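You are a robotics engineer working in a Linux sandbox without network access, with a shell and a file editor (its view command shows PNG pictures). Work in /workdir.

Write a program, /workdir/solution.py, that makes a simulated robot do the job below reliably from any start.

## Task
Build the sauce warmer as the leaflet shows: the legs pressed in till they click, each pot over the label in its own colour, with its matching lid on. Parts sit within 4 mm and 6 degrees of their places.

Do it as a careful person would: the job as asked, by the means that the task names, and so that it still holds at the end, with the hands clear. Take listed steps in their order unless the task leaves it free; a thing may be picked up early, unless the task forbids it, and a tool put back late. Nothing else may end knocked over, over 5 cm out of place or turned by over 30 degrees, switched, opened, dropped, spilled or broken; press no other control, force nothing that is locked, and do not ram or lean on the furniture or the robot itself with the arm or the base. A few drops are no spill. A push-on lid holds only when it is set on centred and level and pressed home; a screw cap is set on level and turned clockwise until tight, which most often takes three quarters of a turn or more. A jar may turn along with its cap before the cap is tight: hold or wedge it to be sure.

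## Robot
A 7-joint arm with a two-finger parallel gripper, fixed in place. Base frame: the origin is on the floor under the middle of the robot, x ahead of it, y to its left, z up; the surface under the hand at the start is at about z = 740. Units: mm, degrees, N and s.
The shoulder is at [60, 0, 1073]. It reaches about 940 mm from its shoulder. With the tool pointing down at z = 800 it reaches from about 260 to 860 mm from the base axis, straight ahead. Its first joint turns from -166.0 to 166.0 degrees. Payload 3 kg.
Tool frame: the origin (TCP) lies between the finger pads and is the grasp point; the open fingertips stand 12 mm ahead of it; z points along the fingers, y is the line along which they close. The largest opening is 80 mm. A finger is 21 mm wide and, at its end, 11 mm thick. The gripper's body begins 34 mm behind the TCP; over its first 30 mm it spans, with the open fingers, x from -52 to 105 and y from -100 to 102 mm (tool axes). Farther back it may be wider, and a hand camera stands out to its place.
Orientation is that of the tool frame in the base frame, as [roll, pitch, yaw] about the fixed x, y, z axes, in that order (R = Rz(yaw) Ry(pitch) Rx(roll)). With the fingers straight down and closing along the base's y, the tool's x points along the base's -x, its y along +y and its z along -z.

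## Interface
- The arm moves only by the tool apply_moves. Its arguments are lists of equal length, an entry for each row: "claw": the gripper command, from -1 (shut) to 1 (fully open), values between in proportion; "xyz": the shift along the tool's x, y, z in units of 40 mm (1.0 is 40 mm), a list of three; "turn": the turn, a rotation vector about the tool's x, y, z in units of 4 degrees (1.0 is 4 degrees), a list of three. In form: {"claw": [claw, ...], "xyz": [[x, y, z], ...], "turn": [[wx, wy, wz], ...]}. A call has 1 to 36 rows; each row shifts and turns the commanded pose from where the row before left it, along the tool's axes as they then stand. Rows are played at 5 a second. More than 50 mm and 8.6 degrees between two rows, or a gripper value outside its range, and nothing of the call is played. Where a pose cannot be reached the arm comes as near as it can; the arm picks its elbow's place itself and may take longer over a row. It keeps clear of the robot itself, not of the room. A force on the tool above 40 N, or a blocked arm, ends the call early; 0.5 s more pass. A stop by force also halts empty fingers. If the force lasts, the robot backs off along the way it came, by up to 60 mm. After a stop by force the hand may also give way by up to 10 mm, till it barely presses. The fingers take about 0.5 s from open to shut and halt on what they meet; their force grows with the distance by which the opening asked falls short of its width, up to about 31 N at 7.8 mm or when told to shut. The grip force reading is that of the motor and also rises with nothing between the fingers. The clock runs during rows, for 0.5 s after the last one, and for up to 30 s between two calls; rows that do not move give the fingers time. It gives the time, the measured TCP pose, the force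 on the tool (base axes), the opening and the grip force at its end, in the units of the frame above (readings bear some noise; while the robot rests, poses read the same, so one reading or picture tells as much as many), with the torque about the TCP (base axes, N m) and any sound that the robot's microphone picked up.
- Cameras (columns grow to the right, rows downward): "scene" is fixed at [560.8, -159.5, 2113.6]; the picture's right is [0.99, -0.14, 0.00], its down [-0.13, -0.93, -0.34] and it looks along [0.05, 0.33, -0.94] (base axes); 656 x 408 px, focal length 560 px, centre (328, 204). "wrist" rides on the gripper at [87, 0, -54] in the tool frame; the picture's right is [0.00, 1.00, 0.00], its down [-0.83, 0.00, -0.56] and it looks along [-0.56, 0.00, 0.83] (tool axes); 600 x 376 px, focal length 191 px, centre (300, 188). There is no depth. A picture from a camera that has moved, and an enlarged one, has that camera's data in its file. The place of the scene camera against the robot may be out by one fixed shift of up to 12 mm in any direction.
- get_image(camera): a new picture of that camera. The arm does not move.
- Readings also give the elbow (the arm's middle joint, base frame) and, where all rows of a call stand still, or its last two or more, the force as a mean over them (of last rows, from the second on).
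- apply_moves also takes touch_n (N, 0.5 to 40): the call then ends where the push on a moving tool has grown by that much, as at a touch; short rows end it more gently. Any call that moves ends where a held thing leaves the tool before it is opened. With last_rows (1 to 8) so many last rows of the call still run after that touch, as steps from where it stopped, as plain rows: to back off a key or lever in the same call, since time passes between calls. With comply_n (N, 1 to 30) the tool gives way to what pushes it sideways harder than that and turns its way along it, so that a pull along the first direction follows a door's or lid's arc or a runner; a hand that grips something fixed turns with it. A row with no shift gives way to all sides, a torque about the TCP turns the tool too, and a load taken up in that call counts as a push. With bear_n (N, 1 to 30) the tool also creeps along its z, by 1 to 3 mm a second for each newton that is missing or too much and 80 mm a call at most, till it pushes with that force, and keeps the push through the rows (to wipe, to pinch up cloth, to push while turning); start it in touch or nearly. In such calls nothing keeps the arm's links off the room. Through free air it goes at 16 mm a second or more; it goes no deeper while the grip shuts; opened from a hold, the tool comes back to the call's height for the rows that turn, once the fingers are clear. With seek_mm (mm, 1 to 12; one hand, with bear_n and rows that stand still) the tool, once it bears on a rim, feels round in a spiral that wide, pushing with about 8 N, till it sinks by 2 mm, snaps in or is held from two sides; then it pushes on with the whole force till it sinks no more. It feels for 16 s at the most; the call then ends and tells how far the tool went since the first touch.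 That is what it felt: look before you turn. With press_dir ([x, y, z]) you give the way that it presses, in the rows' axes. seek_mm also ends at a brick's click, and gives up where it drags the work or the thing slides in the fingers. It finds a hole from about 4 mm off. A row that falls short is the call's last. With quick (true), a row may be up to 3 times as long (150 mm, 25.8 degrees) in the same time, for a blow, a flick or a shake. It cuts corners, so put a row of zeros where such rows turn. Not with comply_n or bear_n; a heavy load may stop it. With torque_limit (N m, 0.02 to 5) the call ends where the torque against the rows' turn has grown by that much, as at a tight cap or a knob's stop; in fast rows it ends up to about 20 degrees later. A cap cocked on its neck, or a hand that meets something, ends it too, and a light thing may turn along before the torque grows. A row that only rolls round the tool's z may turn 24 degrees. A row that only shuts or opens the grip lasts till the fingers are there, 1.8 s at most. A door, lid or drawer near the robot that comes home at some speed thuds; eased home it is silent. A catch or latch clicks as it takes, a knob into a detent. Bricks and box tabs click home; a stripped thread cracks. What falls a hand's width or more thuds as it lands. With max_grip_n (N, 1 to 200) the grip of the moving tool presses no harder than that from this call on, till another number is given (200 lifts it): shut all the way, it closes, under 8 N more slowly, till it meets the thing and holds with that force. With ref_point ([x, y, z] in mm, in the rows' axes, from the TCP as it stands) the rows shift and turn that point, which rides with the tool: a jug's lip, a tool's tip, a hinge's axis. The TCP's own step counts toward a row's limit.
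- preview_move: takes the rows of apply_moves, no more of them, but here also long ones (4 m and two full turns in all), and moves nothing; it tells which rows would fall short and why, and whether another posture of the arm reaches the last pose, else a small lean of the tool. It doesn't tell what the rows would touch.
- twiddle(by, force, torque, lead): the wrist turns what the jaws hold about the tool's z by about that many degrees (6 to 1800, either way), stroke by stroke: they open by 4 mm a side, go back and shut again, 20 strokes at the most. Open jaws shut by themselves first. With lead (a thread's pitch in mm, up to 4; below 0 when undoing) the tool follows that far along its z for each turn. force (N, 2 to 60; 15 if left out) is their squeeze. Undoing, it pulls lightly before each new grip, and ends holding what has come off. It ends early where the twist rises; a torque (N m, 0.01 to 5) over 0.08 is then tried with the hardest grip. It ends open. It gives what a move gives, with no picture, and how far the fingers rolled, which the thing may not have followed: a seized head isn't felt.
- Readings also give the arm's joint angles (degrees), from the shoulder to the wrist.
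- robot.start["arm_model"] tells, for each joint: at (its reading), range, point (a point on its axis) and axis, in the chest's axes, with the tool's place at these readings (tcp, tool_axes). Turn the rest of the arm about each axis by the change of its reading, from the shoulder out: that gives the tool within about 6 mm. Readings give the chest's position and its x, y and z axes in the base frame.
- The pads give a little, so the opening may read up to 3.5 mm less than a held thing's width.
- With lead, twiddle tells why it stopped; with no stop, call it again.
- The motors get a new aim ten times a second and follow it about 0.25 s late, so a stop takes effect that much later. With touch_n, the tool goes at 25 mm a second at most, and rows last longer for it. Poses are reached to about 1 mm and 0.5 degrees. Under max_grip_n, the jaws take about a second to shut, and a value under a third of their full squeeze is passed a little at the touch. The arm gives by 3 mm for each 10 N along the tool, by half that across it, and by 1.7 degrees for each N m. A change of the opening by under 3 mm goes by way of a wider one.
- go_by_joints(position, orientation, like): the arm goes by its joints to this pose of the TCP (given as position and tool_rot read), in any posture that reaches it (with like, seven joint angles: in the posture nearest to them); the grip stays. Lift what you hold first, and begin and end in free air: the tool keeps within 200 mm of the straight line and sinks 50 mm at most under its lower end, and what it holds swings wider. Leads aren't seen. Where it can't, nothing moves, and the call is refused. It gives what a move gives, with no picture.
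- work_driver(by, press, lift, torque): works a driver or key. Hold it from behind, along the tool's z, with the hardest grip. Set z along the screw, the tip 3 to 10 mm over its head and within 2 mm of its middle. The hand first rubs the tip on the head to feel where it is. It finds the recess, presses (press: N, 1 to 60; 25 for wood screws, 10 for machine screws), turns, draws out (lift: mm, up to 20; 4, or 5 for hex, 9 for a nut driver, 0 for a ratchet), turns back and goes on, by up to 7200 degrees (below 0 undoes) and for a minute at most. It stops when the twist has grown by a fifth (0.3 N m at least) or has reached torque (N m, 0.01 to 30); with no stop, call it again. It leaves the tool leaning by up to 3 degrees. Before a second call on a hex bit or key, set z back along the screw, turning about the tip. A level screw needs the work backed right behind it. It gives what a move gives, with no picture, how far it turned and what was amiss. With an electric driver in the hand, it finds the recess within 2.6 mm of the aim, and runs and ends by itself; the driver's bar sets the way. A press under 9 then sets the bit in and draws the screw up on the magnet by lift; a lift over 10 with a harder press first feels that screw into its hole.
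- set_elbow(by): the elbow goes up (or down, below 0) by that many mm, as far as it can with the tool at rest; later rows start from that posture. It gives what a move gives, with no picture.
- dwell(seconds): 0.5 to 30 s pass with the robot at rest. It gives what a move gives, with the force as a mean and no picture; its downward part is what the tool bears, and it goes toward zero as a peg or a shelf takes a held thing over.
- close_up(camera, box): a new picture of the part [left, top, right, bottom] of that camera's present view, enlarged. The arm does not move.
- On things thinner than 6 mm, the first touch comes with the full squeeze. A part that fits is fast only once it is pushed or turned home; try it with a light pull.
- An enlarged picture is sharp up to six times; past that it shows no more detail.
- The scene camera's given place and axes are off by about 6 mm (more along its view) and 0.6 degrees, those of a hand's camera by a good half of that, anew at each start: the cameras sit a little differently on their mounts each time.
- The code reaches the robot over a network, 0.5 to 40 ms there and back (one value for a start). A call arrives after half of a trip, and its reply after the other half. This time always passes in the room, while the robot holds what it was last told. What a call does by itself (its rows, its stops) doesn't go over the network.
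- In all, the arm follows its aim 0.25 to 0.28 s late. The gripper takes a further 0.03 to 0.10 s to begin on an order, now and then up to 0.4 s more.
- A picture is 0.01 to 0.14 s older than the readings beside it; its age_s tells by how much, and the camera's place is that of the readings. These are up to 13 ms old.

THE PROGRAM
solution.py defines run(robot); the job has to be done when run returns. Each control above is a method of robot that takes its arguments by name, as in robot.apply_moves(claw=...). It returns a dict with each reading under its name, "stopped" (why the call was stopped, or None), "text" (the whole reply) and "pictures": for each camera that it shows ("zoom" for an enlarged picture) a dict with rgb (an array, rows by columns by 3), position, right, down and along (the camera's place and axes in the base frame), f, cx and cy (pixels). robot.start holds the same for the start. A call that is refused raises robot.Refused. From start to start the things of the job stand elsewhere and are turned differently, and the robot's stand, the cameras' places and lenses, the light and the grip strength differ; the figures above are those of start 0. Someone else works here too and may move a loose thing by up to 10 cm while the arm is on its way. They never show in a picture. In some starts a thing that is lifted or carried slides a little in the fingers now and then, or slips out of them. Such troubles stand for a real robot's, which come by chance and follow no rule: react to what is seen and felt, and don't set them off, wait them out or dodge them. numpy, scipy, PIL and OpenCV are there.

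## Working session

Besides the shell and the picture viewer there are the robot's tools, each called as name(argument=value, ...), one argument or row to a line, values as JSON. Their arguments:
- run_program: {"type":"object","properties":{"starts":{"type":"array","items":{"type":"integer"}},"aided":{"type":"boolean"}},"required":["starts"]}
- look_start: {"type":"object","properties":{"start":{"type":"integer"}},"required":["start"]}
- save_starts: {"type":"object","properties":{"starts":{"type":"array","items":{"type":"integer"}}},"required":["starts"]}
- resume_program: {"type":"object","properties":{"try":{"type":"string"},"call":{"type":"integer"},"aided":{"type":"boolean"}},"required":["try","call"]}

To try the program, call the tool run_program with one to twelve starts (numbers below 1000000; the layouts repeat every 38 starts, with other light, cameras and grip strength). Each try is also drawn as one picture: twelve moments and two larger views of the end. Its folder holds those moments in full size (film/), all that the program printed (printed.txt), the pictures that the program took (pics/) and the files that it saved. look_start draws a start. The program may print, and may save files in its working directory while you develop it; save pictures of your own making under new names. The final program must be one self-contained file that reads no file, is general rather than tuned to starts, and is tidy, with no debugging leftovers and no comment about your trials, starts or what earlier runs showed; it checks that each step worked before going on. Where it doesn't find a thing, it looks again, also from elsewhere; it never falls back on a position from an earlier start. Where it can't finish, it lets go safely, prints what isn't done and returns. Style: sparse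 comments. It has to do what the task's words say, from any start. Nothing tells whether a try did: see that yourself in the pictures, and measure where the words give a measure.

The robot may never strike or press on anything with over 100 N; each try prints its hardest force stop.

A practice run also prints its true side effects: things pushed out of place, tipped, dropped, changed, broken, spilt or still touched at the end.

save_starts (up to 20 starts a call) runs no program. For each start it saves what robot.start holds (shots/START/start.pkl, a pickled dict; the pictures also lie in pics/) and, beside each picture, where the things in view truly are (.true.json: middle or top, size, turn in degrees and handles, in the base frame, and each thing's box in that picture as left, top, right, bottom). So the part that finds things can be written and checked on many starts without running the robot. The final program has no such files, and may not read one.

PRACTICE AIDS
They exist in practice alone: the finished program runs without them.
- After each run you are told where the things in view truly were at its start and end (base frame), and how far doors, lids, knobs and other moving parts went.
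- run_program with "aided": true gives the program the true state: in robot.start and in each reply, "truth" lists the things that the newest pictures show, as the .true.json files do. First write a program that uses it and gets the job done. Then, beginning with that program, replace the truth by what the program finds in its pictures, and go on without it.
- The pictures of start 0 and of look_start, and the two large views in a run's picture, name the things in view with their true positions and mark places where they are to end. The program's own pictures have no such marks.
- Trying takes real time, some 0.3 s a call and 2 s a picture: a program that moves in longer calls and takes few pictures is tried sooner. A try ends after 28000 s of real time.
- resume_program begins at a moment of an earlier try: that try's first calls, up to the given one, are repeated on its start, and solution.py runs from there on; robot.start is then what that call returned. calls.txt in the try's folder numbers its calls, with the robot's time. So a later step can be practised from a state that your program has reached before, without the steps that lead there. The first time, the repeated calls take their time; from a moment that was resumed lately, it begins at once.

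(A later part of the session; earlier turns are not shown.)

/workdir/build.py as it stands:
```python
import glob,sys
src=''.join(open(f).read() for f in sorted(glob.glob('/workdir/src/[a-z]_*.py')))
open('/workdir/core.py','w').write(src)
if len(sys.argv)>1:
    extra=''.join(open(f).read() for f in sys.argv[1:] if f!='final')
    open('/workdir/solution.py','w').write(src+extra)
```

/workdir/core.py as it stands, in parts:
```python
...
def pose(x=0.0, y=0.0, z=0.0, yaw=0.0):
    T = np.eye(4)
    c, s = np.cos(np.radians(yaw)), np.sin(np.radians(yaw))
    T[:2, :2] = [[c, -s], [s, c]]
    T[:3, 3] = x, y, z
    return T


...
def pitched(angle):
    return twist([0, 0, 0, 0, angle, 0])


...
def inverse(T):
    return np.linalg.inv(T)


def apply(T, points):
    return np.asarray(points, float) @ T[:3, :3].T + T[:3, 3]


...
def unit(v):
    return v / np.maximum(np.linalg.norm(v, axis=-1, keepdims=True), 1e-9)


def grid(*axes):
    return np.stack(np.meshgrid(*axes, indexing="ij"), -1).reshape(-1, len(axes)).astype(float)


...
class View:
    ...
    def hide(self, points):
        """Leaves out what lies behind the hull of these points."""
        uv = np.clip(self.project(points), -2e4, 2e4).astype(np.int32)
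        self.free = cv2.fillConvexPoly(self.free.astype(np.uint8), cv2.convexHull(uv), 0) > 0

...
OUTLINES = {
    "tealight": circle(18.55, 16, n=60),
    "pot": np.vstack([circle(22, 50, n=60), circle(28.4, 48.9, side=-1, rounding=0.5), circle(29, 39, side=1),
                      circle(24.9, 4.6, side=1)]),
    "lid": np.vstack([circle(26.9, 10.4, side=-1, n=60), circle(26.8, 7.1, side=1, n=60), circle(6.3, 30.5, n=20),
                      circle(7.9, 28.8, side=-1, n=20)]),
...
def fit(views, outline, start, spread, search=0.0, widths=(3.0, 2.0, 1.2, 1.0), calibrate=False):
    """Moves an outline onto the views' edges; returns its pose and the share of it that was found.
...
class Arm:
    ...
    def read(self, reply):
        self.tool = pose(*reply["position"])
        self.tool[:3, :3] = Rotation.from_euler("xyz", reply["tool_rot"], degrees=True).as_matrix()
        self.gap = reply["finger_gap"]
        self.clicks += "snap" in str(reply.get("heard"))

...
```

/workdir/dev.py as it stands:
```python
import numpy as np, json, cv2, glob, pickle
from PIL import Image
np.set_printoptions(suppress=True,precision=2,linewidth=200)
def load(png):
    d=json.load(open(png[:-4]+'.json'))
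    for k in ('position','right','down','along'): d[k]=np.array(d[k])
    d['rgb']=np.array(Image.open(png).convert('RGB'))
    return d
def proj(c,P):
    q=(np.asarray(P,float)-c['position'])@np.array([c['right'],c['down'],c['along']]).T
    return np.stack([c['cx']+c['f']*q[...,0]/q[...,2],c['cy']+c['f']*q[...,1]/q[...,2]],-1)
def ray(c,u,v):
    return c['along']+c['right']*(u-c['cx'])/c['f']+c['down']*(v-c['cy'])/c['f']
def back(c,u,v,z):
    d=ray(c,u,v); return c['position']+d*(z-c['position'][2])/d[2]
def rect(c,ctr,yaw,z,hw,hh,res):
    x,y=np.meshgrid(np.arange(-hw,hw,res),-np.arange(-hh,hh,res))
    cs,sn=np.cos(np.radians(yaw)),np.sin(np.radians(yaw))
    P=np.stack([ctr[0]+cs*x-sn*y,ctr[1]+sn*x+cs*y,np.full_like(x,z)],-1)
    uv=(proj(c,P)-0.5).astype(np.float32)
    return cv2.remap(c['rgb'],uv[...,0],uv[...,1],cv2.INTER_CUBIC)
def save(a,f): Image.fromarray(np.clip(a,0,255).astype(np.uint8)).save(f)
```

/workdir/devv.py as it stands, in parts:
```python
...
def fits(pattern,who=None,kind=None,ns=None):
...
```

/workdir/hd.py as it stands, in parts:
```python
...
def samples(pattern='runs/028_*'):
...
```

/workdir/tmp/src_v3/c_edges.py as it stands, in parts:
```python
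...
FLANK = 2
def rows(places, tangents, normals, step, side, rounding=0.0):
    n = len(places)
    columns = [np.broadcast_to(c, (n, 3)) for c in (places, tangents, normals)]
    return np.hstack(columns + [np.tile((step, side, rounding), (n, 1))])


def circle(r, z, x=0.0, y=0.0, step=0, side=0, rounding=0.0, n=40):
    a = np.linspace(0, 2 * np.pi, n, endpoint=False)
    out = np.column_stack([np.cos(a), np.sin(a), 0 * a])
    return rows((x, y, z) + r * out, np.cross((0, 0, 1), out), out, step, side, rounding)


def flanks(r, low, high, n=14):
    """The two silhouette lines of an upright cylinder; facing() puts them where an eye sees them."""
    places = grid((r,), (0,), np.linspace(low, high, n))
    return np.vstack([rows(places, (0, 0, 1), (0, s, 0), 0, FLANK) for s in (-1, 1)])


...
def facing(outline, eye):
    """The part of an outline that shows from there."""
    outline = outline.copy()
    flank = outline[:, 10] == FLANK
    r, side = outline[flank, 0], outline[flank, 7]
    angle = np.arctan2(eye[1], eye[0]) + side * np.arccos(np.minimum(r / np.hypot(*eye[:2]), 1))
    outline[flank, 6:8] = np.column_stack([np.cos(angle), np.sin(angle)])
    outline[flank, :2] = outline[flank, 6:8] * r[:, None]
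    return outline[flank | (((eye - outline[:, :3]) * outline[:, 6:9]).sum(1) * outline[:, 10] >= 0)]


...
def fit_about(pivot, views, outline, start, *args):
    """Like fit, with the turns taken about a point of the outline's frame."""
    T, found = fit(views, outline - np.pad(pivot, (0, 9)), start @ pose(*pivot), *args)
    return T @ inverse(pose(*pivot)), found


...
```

View /workdir/tmp/h.png

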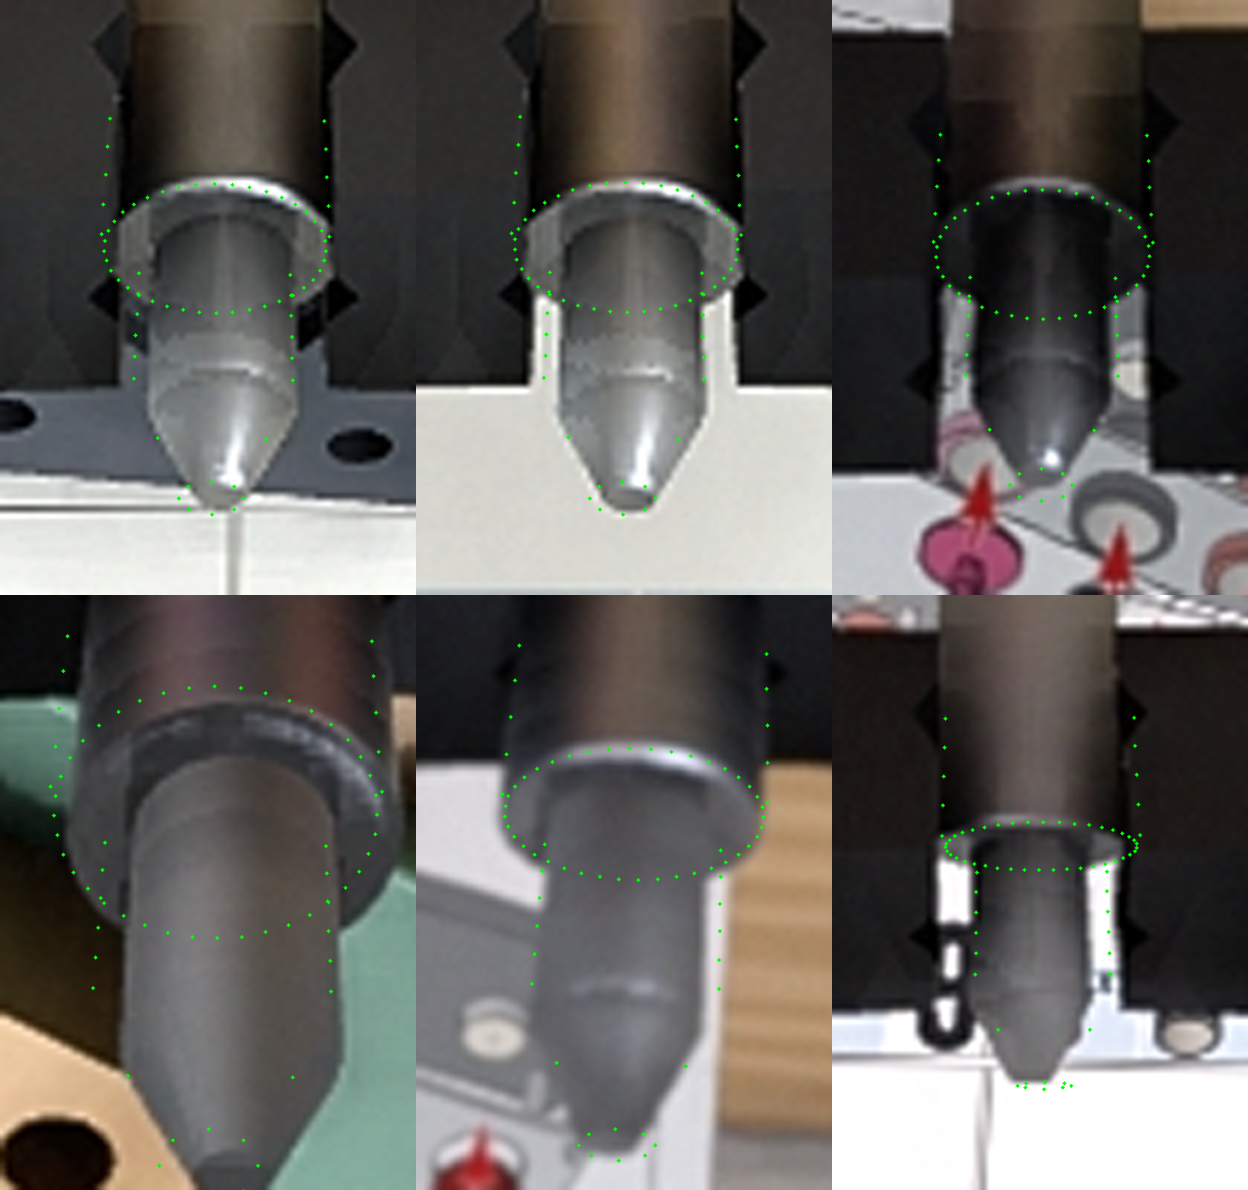

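```bash
cd /workdir; python3 - <<'E'
def sub(f,a,b):
    s=open(f).read(); assert a in s,(f,a); open(f,'w').write(s.replace(a,b))
sub('src/c_edges.py','''def flanks(r, low, high, n=14):
    """The two silhouette lines of an upright cylinder; facing() puts them where an eye sees them."""
    places = grid((r,), (0,), np.linspace(low, high, n))
    return np.vstack([rows(places, (0, 0, 1), (0, s, 0), 0, FLANK) for s in (-1, 1)])
''','''def flanks(r, low, high, n=14, taper=0.0):
    """The two silhouette lines of an upright cylinder or cone; facing() puts them where an eye sees them."""
    places = np.linspace((r, 0, low), (r - taper * (high - low), 0, high), n)
    return np.vstack([rows(places, (-taper, 0, 1), (0, s, 0), 0, FLANK) for s in (-1, 1)])
''')
sub('src/c_edges.py','''    outline[flank, :2] = outline[flank, 6:8] * r[:, None]
''','''    outline[flank, :2] = outline[flank, 6:8] * r[:, None]
    outline[flank, 3:5] = outline[flank, 6:8] * outline[flank, 3:4]
''')
E
python3 build.py; cat > t_h2.py <<'E'
from hd import *
import sys,time
np.set_printoptions(suppress=True,precision=1,linewidth=200)
LEG=np.vstack([circle(5.9,0.3,side=1,n=48),flanks(6,4,56,9),circle(5.9,91.3,step=-1,side=1,n=36),flanks(3.6,94,98.5,3),flanks(3.3,100.2,103,5,.5),circle(1.3,104,side=-1,n=10)])
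def in_hand(v,hole):
    v=copy(v); v.free=np.ones_like(v.free); v.hide(apply(v.tool,grid((-32,33.5),(-104,104),(-60,-32.5))))
    if hole is not None: v.hide(apply(hole,circle(7.5,14,n=12)[:,:3]))
    v.given=inverse(v.tool)@v.given; return v
def measure(V,held,hyps,spread=(1.2,.6,1.5,.4,1.5,0)):
    pivot=inverse(held)[:3,3]
    F=[fit_about(pivot,V,LEG,pitched(p)@held@pose(z=-d),np.array(spread),2.5,(2,1.5,1.2,1,1)) for d,p in hyps]
    return F
def pitch(T): return np.degrees(np.arctan2(T[0,2],-T[2,2]))
if __name__=='__main__':
  for i,s in enumerate(samples()):
    out=[]; t0=time.time()
    wide=s['tilt']>4
    hyps=[(d,p) for d in (range(-8,21,4)) for p in (range(-30,31,6) if wide or len(sys.argv)>1 else (0,))]
    for use in ((0,),(0,1),(1,2),(0,1,2,3))[(1 if len(sys.argv)>1 else 0):(3 if len(sys.argv)>1 else 4)]:
        F=measure([in_hand(s['V'][k],s['seat']) for k in use],s['held'],hyps)
        T,f=max(F,key=lambda f:f[1]); foot=T[:3,3]
        rival=max([g for U,g in F if np.linalg.norm(apply(U,[(0,0,0),(0,0,92)])-apply(T,[(0,0,0),(0,0,92)]),axis=1).max()>2.5],default=0)
        e=apply(T,(0,0,52))-s['true']
        out.append('%.2f/%.2f %s %4.1f'%(f,rival,e,abs(pitch(T)-pitch(s['held']))-s['tilt']))
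    print(i,'t%2.0f'%s['tilt'],' | '.join(out),'%.1fs'%(time.time()-t0),flush=True)
E
OMP_NUM_THREADS=1 python3 t_h2.py
```

```text
0 t 0 0.82/0.77 [ 2.2  0.7 -8.6]  2.3 | 0.84/0.77 [ 2.7  0.8 -9.1]  2.0 | 0.76/0.74 [ 2.5  0.9 -9. ]  2.0 | 0.80/0.72 [ 3.2  0.7 -9.5]  1.6 1.9s
1 t 0 0.73/0.64 [ 2.7  0.3 -7.8]  1.5 | 0.78/0.69 [ 3.4  0.3 -8.3]  1.2 | 0.77/0.69 [ 3.4  0.3 -8.2]  1.2 | 0.79/0.73 [ 4.6  0.3 -9.4]  0.6 1.5s
2 t 0 0.65/0.49 [-0.2 -0.3 -0.5]  0.3 | 0.68/0.57 [-0.2 -0.5 -0.2]  0.4 | 0.66/0.56 [-0.5 -0.5  0. ]  0.2 | 0.63/0.53 [-0.7 -0.5  0.1]  0.1 1.8s
3 t 0 0.86/0.70 [-1.2  0.6  0.6]  0.2 | 0.84/0.64 [-1.9  0.5  1. ]  0.7 | 0.87/0.65 [-1.8  0.4  0.8]  0.4 | 0.87/0.69 [-1.7  0.5  0.8]  0.4 1.8s
4 t 0 0.65/0.57 [ 1.8 -0.3 -1.3]  0.9 | 0.72/0.64 [ 2.2 -0.2 -1.8]  1.4 | 0.72/0.63 [ 2.2 -0.1 -1.8]  1.4 | 0.76/0.65 [ 3.6 -0.2 -2.9]  2.0 1.7s
5 t 0 0.90/0.85 [ 1.1 -0.4 -0.5]  0.5 | 0.85/0.78 [ 1.6 -0.2 -1.2]  0.8 | 0.86/0.78 [ 1.4 -0.3 -1.3]  0.7 | 0.86/0.81 [ 2.1 -0.3 -1.7]  1.0 1.9s
6 t 0 0.93/0.74 [-1.2  0.1  1.9]  0.6 | 0.88/0.68 [-1.9  0.1  2.3]  1.0 | 0.80/0.64 [-1.7 -0.2  2. ]  0.8 | 0.85/0.67 [-1.7  0.   2.1]  0.8 2.0s
7 t 0 0.57/0.56 [ 0.4 -0.3  0.4]  1.4 | 0.58/0.54 [ 0.9 -0.2 -0.2]  1.8 | 0.65/0.60 [ 0.7  0.2 -1. ]  0.9 | 0.55/0.54 [ 1.4 -0.2 -0.7]  1.7 1.6s
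8 t 1 0.86/0.60 [-1.5 -0.5  1.7] -0.3 | 0.88/0.61 [-1.8 -0.5  2.1] -0.0 | 0.84/0.60 [-1.8 -0.7  2.3] -0.2 | 0.85/0.59 [-2.5 -0.7  2.9]  0.3 1.9s
9 t 5 0.88/0.71 [-1.6 -0.1  1.7]  0.3 | 0.88/0.66 [-2.3 -0.2  2.6]  0.9 | 0.89/0.66 [-2.3 -0.3  2.6]  0.8 | 0.84/0.63 [-2.4 -0.3  2.7]  0.9 22.0s
10 t22 0.72/0.65 [-0.7 -0.3  1. ]  0.4 | 0.68/0.62 [-1.  -0.5  1.1]  0.6 | 0.73/0.67 [-1.2 -0.5  1.1]  0.7 | 0.76/0.67 [-2.  -0.5  1.6]  1.7 21.3s
11 t 0 0.77/0.69 [ 0.9  0.4 -0.6]  0.7 | 0.78/0.71 [ 2.3  0.3 -1.8]  1.6 | 0.82/0.73 [ 2.5  0.2 -1.9]  1.7 | 0.79/0.66 [ 2.3  0.2 -1.8]  1.6 1.8s
12 t36 0.73/0.64 [-0.1 -0.3 -4.3] -12.0 | 0.72/0.71 [ 0.4 -0.2 -3.2] -8.1 | 0.70/0.67 [-0.8 -0.3 -3.6] -11.8 | 0.74/0.70 [-1.6 -0.3 -1.7] -7.2 20.2s
13 t33 0.66/0.60 [ 2.5  0.  -4.8] -9.3 | 0.68/0.66 [ 2.6  0.3 -3.2] -4.8 | 0.67/0.63 [ 2.2  0.2 -3.1] -5.0 | 0.72/0.68 [ 0.7  0.2 -1.8] -3.8 19.7s
14 t57 0.51/0.49 [-6.9  0.3  0.6] -26.5 | 0.55/0.50 [-6.5  0.1  0.1] -26.8 | 0.50/0.45 [-6.7 -0.   0.6] -26.2 | 0.52/0.48 [-5.9  0.1  0.4] -25.2 18.9s
15 t59 0.50/0.48 [-7.7  0.3  0.9] -28.5 | 0.52/0.48 [-7.3  0.2  0.8] -28.2 | 0.53/0.47 [-7.2  0.3  0.6] -28.1 | 0.53/0.46 [-6.6  0.2  0.5] -27.6 18.9s
16 t 0 0.53/0.48 [-0.5 -0.5  0.7] -0.2 | 0.53/0.53 [-2.3  0.4  1.4]  0.4 | 0.52/0.50 [-1.9 -0.2  1.8] -0.1 | 0.50/0.49 [ 0.6  0.4 -0.9]  0.6 1.9s
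17 t 0 0.84/0.75 [ 1.2 -0.6 -1.2]  0.9 | 0.79/0.76 [ 0.9 -0.6 -0.9]  0.7 | 0.77/0.75 [ 0.9 -0.6 -0.9]  0.7 | 0.81/0.74 [ 1.8 -0.6 -1.6]  1.3 1.7s
18 t 0 0.76/0.62 [-1.7 -0.4  0.6]  0.4 | 0.67/0.53 [-2.  -0.3  0.7]  0.5 | 0.67/0.52 [-1.2 -0.1  0.1]  0.1 | 0.67/0.60 [-2.1 -0.2  0.8]  0.6 1.8s
19 t 0 0.68/0.59 [-0.8 -0.3  0.5]  0.1 | 0.64/0.56 [-0.9 -0.2  0.5]  0.1 | 0.66/0.64 [-1.  -0.1  0.4]  0.0 | 0.66/0.63 [-1.  -0.2  0.4]  0.1 2.1s
20 t 0 0.63/0.62 [-2.3 -0.2  1.6]  0.6 | 0.62/0.59 [-2.6 -0.2  1.9]  0.7 | 0.64/0.53 [-3.6 -0.4  2.8]  1.3 | 0.66/0.51 [-4.5 -0.3  3.7]  1.9 2.0s
21 t 6 0.66/0.58 [-3.1 -1.2  1.3] -0.2 | 0.64/0.61 [-3.2 -0.2  2. ]  1.0 | 0.68/0.60 [-4.2 -0.4  3.1]  1.7 | 0.63/0.60 [-4.9 -0.4  3.6]  2.2 20.8s
22 t31 0.59/0.53 [-1.8  0.1  0.2] -0.1 | 0.57/0.50 [-2.5  0.1  0.4] -1.4 | 0.64/0.50 [-2.4  0.2  0.2] -0.1 | 0.61/0.52 [-3.6  0.1  0.9] -0.9 20.4s
23 t 0 0.77/0.72 [  2.   -0.8 -10.1]  2.2 | 0.76/0.73 [ 0.8 -0.9 -2. ]  1.2 | 0.77/0.77 [  2.5  -1.  -10.2]  2.1 | 0.74/0.68 [ 0.8 -0.9 -1.9]  1.3 2.0s
24 t 0 0.67/0.63 [ 0.7  0.2 -5.8]  2.4 | 0.64/0.63 [-2.8 -0.8  1.6]  1.2 | 0.63/0.63 [-2.  -0.5  1. ]  0.7 | 0.63/0.61 [-1.5  0.2 -0.8]  1.3 1.6s
25 t 0 0.61/0.50 [-0.5 -0.7 -0.1]  0.8 | 0.64/0.48 [-0.6 -0.7 -0.1]  0.7 | 0.64/0.48 [-0.6 -0.2 -0.1]  0.7 | 0.64/0.46 [-0.5 -0.1 -0.2]  0.6 2.0s
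26 t 3 0.58/0.49 [-0.6 -0.1 -0.2] -0.9 | 0.57/0.47 [-0.4 -0.1 -0.5] -1.1 | 0.60/0.48 [-0.1 -0.9 -0.5] -1.4 | 0.58/0.46 [ 0.1 -0.9 -0.6] -1.6 2.0s
27 t 6 0.56/0.53 [-0.6 -0.1 -0.5]  1.1 | 0.52/0.50 [-1.  -0.5 -0.5]  1.6 | 0.62/0.59 [ 0.2 -0.4 -0.6] -0.8 | 0.51/0.48 [-1.2 -0.4 -0.4]  1.7 22.0s
28 t 0 0.54/0.53 [-1.5 -1.3  1.4]  2.0 | 0.66/0.65 [ 3.1 -0.6 -3.7]  1.0 | 0.66/0.65 [-2.5 -0.6  0.6]  0.6 | 0.62/0.62 [ 2.9 -0.6 -3.7]  0.9 1.8s
29 t 0 0.58/0.54 [-2.3 -0.3  1.1]  0.8 | 0.58/0.49 [-2.2 -0.1  1. ]  0.7 | 0.57/0.49 [-2.9 -0.   1.5]  1.3 | 0.58/0.50 [-4.6 -0.3  2.8]  2.3 2.0s
30 t 0 0.65/0.44 [-1.7  0.5 -0.5]  1.1 | 0.62/0.42 [-1.7  0.4 -0.5]  1.1 | 0.64/0.50 [-1.6  0.4 -0.5]  0.9 | 0.60/0.37 [-1.7  0.2 -0.5]  1.0 1.7s
31 t 0 0.64/0.44 [-2.1  0.3 -0.5]  1.6 | 0.65/0.42 [-2.2  0.4 -0.6]  1.8 | 0.66/0.44 [-1.9  0.4 -0.8]  1.4 | 0.61/0.43 [-1.7  0.2 -0.8]  1.2 1.7s
32 t 0 0.60/0.44 [-1.5  0.4 -0.6]  1.2 | 0.63/0.41 [-1.6  0.3 -0.6]  1.0 | 0.63/0.42 [-1.9  0.4 -0.4]  1.3 | 0.60/0.38 [-2.1  0.5 -0.3]  1.7 1.7s
33 t 0 0.65/0.49 [-0.8 -0.6 -0. ]  0.0 | 0.65/0.49 [-0.8  0.1 -0. ]  0.0 | 0.65/0.48 [-1.1  0.2  0.5]  0.1 | 0.60/0.46 [-0.1 -0.6 -0.6]  0.5 2.0s
34 t 0 0.79/0.67 [-1.6  0.3  0.7]  0.3 | 0.79/0.68 [-2.   0.3  0.8]  0.6 | 0.76/0.67 [-1.9  0.1  0.8]  0.6 | 0.78/0.74 [-3.5  0.1  0.6]  3.3 1.9s
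35 t 0 0.66/0.64 [-1.1 -0.9  0.6] -0.3 | 0.64/0.63 [ 2.5 -0.8 -9.5]  1.7 | 0.75/0.66 [ 2.6 -0.6 -9.6]  1.5 | 0.72/0.66 [  3.3  -0.6 -10.2]  1.1 2.0s
36 t 0 0.90/0.83 [ 1.5 -0.5 -1.3]  1.1 | 0.89/0.81 [ 2.  -0.5 -1.8]  1.5 | 0.91/0.81 [ 2.  -0.6 -1.9]  1.6 | 0.91/0.82 [ 3.2 -0.5 -2.8]  2.3 2.0s
37 t 0 0.63/0.62 [ 1.  -0.8 -1.1]  0.9 | 0.57/0.55 [ 1.1 -0.8 -1.2]  1.0 | 0.58/0.57 [-0.  -0.5 -0.3]  0.5 | 0.61/0.59 [ 1.3 -0.6 -1.5]  1.2 1.9s
38 t 0 0.63/0.62 [-2.1  0.2  1.2]  0.7 | 0.65/0.62 [ 0.4 -0.2 -0.6]  0.1 | 0.69/0.63 [-0.5 -0.2  0.2]  0.4 | 0.64/0.61 [-1.  -0.2  0.7]  0.6 2.0s
39 t 0 0.58/0.45 [ 0.5  0.7 -0.6] -0.2 | 0.58/0.46 [ 0.7  0.8 -0.9] -0.0 | 0.60/0.56 [ 1.8  0.8 -1.8]  0.5 | 0.58/0.56 [ 2.7  0.8 -2.7]  1.0 2.1s
40 t 0 0.83/0.75 [ 0.6  0.7 -1.7]  0.8 | 0.76/0.73 [ 0.1  0.8 -0.6]  0.0 | 0.70/0.66 [ 0.1  0.8 -0.4]  0.0 | 0.72/0.69 [ 0.   0.8 -0.4]  0.1 2.5s
41 t 3 0.88/0.78 [ 0.5  1.  -1.7] -1.6 | 0.77/0.76 [ 0.4  0.8 -1.1] -0.9 | 0.74/0.70 [ 0.3  0.6 -0.9] -0.7 | 0.74/0.47 [-0.5  0.6 -0. ] -0.4 2.1s
42 t15 0.85/0.82 [-29.4   1.8 -10.9] 15.2 | 0.87/0.84 [-33.2   1.5  -9.4] 16.2 | 0.81/0.79 [7.6 0.1 3.2] 13.4 | 0.87/0.81 [-30.8   2.  -13.3] 18.1 20.7s
43 t 1 0.83/0.75 [-1.1 -0.   0.7] -0.1 | 0.84/0.71 [-1.2  0.1  0.7] -0.0 | 0.81/0.72 [-1.3  0.1  0.7] -0.0 | 0.84/0.67 [-1.8  0.   0.7]  0.7 2.3s
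```

```bash
cd /workdir; cat > t_h3.py <<'E'
from hd import *
import sys,time
from t_h2 import in_hand,pitch
np.set_printoptions(suppress=True,precision=1,linewidth=200)
LEG=np.vstack([circle(5.9,0.3,side=1,n=48),circle(5.9,91.3,step=-1,side=1,n=40),flanks(3.6,94,98.5,2),flanks(3.3,100.2,103,4,.5),circle(1.3,104,side=-1,n=12)])
def measure(V,held,hyps,spread=(0,.6,1.5,.4,1.5,0)):
    pivot=inverse(held)[:3,3]
    return [fit_about(pivot,V,LEG,pitched(p)@held@pose(z=-d),np.array(spread),2.5,(1.5,1.2,1)) for d,p in hyps]
if __name__=='__main__':
  for i,s in enumerate(samples()):
    out=[]; t0=time.time()
    if s['tilt']>30: continue
    wide=s['tilt']>4
    hyps=[(d,p) for d in (range(-8,21,4)) for p in (range(-30,31,5) if wide else (0,))]
    for use in ((0,),(0,1),(1,2)):
        F=measure([in_hand(s['V'][k],s['seat']) for k in use],s['held'],hyps)
        T,f=max(F,key=lambda f:f[1]); foot=T[:3,3]
        rival=max([g for U,g in F if np.linalg.norm(apply(U,[(0,0,0),(0,0,92)])-apply(T,[(0,0,0),(0,0,92)]),axis=1).max()>2.5],default=0)
        e=apply(T,(0,0,52))-s['true']
        out.append('%.2f/%.2f %s %4.1f'%(f,rival,e,abs(pitch(T)-pitch(s['held']))-s['tilt']))
    print(i,'t%2.0f'%s['tilt'],' | '.join(out),flush=True)
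E
OMP_NUM_THREADS=1 python3 t_h3.py
```

```text
0 t 0 0.89/0.83 [-0.3  0.7 -0.2]  0.1 | 0.87/0.81 [-0.3  0.7 -0.3]  0.1 | 0.83/0.76 [-0.3  0.7 -0.3]  0.2
1 t 0 0.87/0.78 [ 1.3  0.2 -6.8]  2.2 | 0.87/0.84 [ 1.2  0.3 -6.4]  2.1 | 0.93/0.84 [ 1.2  0.2 -6.3]  2.1
2 t 0 0.72/0.64 [-0.3 -0.2 -0.5]  0.2 | 0.72/0.59 [-0.3 -0.2 -0.3]  0.2 | 0.73/0.57 [-0.3 -0.4 -0.1]  0.3
3 t 0 0.88/0.62 [-0.6  0.6  0. ]  0.2 | 0.81/0.54 [-0.6  0.6 -0.2]  0.2 | 0.81/0.56 [-0.7  0.5 -0.2]  0.3
4 t 0 0.80/0.56 [ 0.3 -0.3 -0. ]  0.0 | 0.80/0.58 [ 0.2 -0.3 -0. ]  0.2 | 0.82/0.52 [ 0.2 -0.2 -0.1]  0.2
5 t 0 0.89/0.79 [ 0.1 -0.4  0.5]  0.1 | 0.82/0.72 [ 0.1 -0.3  0.2]  0.0 | 0.82/0.72 [ 0.1 -0.3 -0.1]  0.0
6 t 0 0.92/0.67 [0.2 0.1 0.5]  0.1 | 0.81/0.67 [0.2 0.1 0.3]  0.1 | 0.81/0.58 [ 0.1 -0.1  0. ]  0.2
7 t 0 0.75/0.72 [ 2.9  0.4 -6.3]  1.1 | 0.78/0.73 [ 2.8  0.3 -6.3]  0.9 | 0.77/0.75 [ 0.6  0.4 -1. ]  0.7
8 t 1 0.94/0.62 [-0.4 -0.3  0.3] -0.9 | 0.88/0.65 [-0.3 -0.4  0.7] -0.8 | 0.85/0.59 [-0.4 -0.6  0.8] -0.9
9 t 5 0.81/0.63 [-0.1 -0.   0.1] -0.6 | 0.78/0.61 [-0.  -0.1  0.3] -0.5 | 0.84/0.69 [-0.1 -0.2  0.3] -0.5
10 t22 0.66/0.59 [ 0.7  0.2 -2.4] -0.1 | 0.67/0.62 [ 0.7 -0.8 -0.5] -1.2 | 0.71/0.66 [ 0.6 -0.6 -2.4] -0.2
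11 t 0 0.81/0.68 [ 0.4  0.3 -0.3]  0.4 | 0.74/0.60 [ 0.4  0.3 -0.3]  0.4 | 0.77/0.60 [ 0.4  0.2 -0.3]  0.4
16 t 0 0.70/0.45 [-1.2 -0.6  1.1] -0.2 | 0.70/0.45 [-1.1 -0.3  1.1] -0.1 | 0.62/0.40 [-1.1 -0.2  1. ] -0.2
17 t 0 0.89/0.70 [-0.3 -0.7 -0.1]  0.0 | 0.91/0.71 [-0.2 -0.6 -0.1]  0.0 | 0.91/0.72 [-0.2 -0.7 -0. ]  0.0
18 t 0 0.84/0.64 [-0.8 -0.6 -0.1]  0.1 | 0.79/0.57 [-0.8 -0.5 -0.3]  0.2 | 0.77/0.58 [-0.8 -0.4 -0.3]  0.2
19 t 0 0.73/0.56 [-0.5 -0.4  0.3]  0.2 | 0.78/0.62 [-0.5 -0.8  0. ]  0.2 | 0.76/0.66 [-0.7 -0.8 -0. ]  0.3
20 t 0 0.82/0.75 [-0.5 -0.2 -0.1]  0.3 | 0.78/0.66 [-0.5 -0.2 -0.2]  0.4 | 0.80/0.69 [-0.5 -0.4 -0.1]  0.3
21 t 6 0.78/0.68 [-1.2 -0.4 -0.2] -0.6 | 0.76/0.63 [-1.1 -0.4 -0.1] -0.3 | 0.79/0.68 [-1.  -0.4  0.1] -0.4
23 t 0 0.90/0.72 [-0.3 -0.8 -1.2]  0.7 | 0.82/0.70 [-0.3 -1.  -1. ]  0.6 | 0.85/0.71 [-0.3 -1.1 -0.9]  0.6
24 t 0 1.00/0.85 [-0.1 -0.3 -5.7]  3.4 | 1.00/0.87 [-0.2 -0.3 -5.1]  3.1 | 0.99/0.87 [-0.2 -0.2 -5.1]  3.1
25 t 0 0.71/0.51 [-0.6 -0.6 -0.1]  1.0 | 0.77/0.53 [-0.7 -0.7 -0.1]  0.9 | 0.81/0.53 [-0.7 -0.2 -0. ]  0.8
26 t 3 0.75/0.55 [-1.  -0.  -0.1] -0.3 | 0.73/0.57 [-1.   0.  -0.2] -0.2 | 0.68/0.58 [-1.  -0.7 -0.2] -0.1
27 t 6 0.71/0.60 [-0.8 -0.  -0.4]  1.4 | 0.66/0.53 [-0.9 -0.  -0.4]  1.3 | 0.69/0.56 [-1.1 -0.4 -0.4]  1.2
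28 t 0 0.86/0.47 [ 0.1 -0.4 -1. ]  0.0 | 0.88/0.59 [ 0.2 -0.6 -1.4]  0.2 | 0.86/0.62 [ 0.2 -0.6 -1.6]  0.2
29 t 0 0.69/0.62 [-1.1 -0.2  0.1]  0.0 | 0.76/0.58 [-1.1 -0.2  0.1]  0.0 | 0.73/0.58 [-1.  -0.2  0. ]  0.0
30 t 0 0.90/0.54 [-2.   0.5 -0.3]  1.4 | 0.93/0.54 [-2.   0.4 -0.4]  1.4 | 0.90/0.56 [-2.   0.3 -0.3]  1.4
31 t 0 0.90/0.52 [-2.3  0.4 -0.4]  1.8 | 0.89/0.52 [-2.3  0.4 -0.5]  1.9 | 0.90/0.49 [-2.3  0.3 -0.6]  1.8
32 t 0 0.84/0.57 [-2.1  0.5 -0.4]  1.8 | 0.86/0.50 [-2.1  0.3 -0.3]  1.6 | 0.84/0.51 [-2.1  0.2 -0.2]  1.5
33 t 0 0.78/0.61 [-0.7 -0.5 -0.2]  0.0 | 0.77/0.55 [-0.7 -0.7 -0.2]  0.1 | 0.72/0.54 [-0.7 -0.4 -0.1]  0.1
34 t 0 0.67/0.59 [-0.6  0.3 -0. ]  0.6 | 0.63/0.51 [-0.7  0.4 -0. ]  0.6 | 0.63/0.51 [-0.7  0.3 -0. ]  0.6
35 t 0 0.71/0.54 [-0.5 -0.7 -0. ] -0.1 | 0.67/0.58 [-0.5 -0.8  0.1] -0.1 | 0.77/0.68 [-0.6 -0.7  0.1]  0.1
36 t 0 0.95/0.72 [ 0.2 -0.5 -0.2]  0.4 | 0.97/0.74 [ 0.2 -0.5 -0.3]  0.4 | 0.95/0.69 [ 0.2 -0.6 -0.3]  0.4
37 t 0 0.83/0.49 [-0.3 -0.9 -0. ]  0.2 | 0.78/0.44 [-0.3 -0.8 -0.1]  0.2 | 0.81/0.46 [-0.3 -0.6 -0.1]  0.2
38 t 0 0.84/0.76 [-0.6  0.2  0.2]  0.5 | 0.75/0.56 [-0.8 -0.1  0.4]  0.4 | 0.85/0.67 [-0.7 -0.3  0.4]  0.5
39 t 0 0.81/0.55 [-0.2  0.7 -0.1] -0.4 | 0.78/0.57 [-0.2  0.8 -0.1] -0.5 | 0.77/0.56 [-0.2  0.8 -0.1] -0.4
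40 t 0 0.76/0.36 [-1.6  0.5  1.5]  1.3 | 0.74/0.36 [-2.   0.7  1.3]  0.6 | 0.66/0.37 [-2.2  0.7  1.6]  0.5
41 t 3 0.77/0.68 [-2.2  1.   0.8] -0.8 | 0.75/0.62 [-1.8  0.7  0.9] -0.2 | 0.68/0.56 [-1.8  0.5  1. ] -0.1
42 t15 0.97/0.97 [4.3 0.5 3.2]  9.1 | 0.97/0.97 [7.  0.4 3.6] 13.3 | 0.97/0.97 [7.  0.4 3.5] 13.2
43 t 1 0.73/0.68 [-0.9 -0.   0.5] -0.2 | 0.75/0.68 [-1.   0.1  0.5] -0.2 | 0.79/0.71 [-1.   0.2  0.5] -0.3
```

```bash
cd /workdir; cat > t_pl.py <<'E'
from devv import *
import sys
np.set_printoptions(suppress=True,precision=2,linewidth=200)
TOP=np.vstack([circle(5.9,91.3,step=-1,side=1,n=40),flanks(3.6,94,98.5,2),flanks(3.3,100.2,103,4,.5),circle(1.3,104,side=-1,n=12)])
V={'old':core.OUTLINES['leg'],'top':TOP,'top+4':np.vstack([TOP,flanks(6,25,80,4)]),'top+8':np.vstack([TOP,flanks(6,25,80,8)]),'uns+6':np.vstack([circle(5.8,91.6,side=1),TOP[40:],flanks(6,25,80,6)])}
R={k:[] for k in V}; meta=[]
for d in sorted(glob.glob('runs/028_*')):
    C={c[0]:c for c in pickle.load(open(d+'/calls.pkl','rb'))}
    for f in fits(d,'pin_down','leg',ns=range(0,200)):
        if f['args'][0][3]: continue
        tr=[t for t in C[f['n']][3].get('truth') or [] if t['name']=='warmer leg']
        if not tr: continue
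        t=min(tr,key=lambda t:np.linalg.norm(np.array(t['centre'])[:2]-f['start'][:2,3]))
        if t['tilt']>0 or np.linalg.norm(np.array(t['centre'])[:2]-f['start'][:2,3])>5: continue
        v=f['V'][0]; meta.append(v.tool[2,3]<850)
        for k,O in V.items():
            T,g=fit([v],O,f['start'],*f['args']); e=np.r_[T[:2,3]-t['centre'][:2],0]; x=unit(v.tool[:3,0]*(1,1,0))
            R[k].append((e@x,e@np.cross((0,0,1),x),g))
meta=np.array(meta)
for k in V:
    for low in (True,False):
        r=np.array(R[k])[meta==low]; print(k,'at grip' if low else 'above  ',len(r),'mean',r.mean(0),'sd',r.std(0),'max',abs(r[:,:2]).max(0),'min found',np.sort(r[:,2])[:4])
E
OMP_NUM_THREADS=1 python3 t_pl.py
```

```text
old at grip 25 mean [-0.69  0.26  0.88] sd [0.65 0.4  0.06] max [2.62 1.04] min found [0.75 0.76 0.76 0.8 ]
old above   44 mean [-0.55  0.25  0.85] sd [0.69 0.54 0.05] max [1.93 1.33] min found [0.69 0.73 0.75 0.76]
top at grip 25 mean [-1.22  0.22  0.82] sd [2.3  0.38 0.13] max [9.71 0.94] min found [0.5  0.64 0.64 0.68]
top above   44 mean [-0.47  0.3   0.71] sd [1.38 1.52 0.15] max [6.44 6.82] min found [0.27 0.29 0.33 0.44]
top+4 at grip 25 mean [-1.11  0.22  0.84] sd [2.11 0.39 0.12] max [9.45 0.98] min found [0.43 0.69 0.72 0.75]
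top+4 above   44 mean [-0.2   0.24  0.78] sd [0.54 0.53 0.08] max [1.27 1.29] min found [0.6  0.6  0.67 0.68]
top+8 at grip 25 mean [-0.93  0.24  0.86] sd [1.63 0.39 0.11] max [7.54 1.01] min found [0.52 0.69 0.7  0.75]
top+8 above   44 mean [-0.2   0.24  0.8 ] sd [0.54 0.54 0.07] max [1.31 1.3 ] min found [0.64 0.65 0.71 0.71]
uns+6 at grip 25 mean [-0.79  0.25  0.85] sd [1.06 0.39 0.07] max [4.06 1.  ] min found [0.68 0.72 0.73 0.76]
uns+6 above   44 mean [-0.57  0.25  0.76] sd [0.7  0.53 0.06] max [1.97 1.32] min found [0.6  0.64 0.67 0.69]
```

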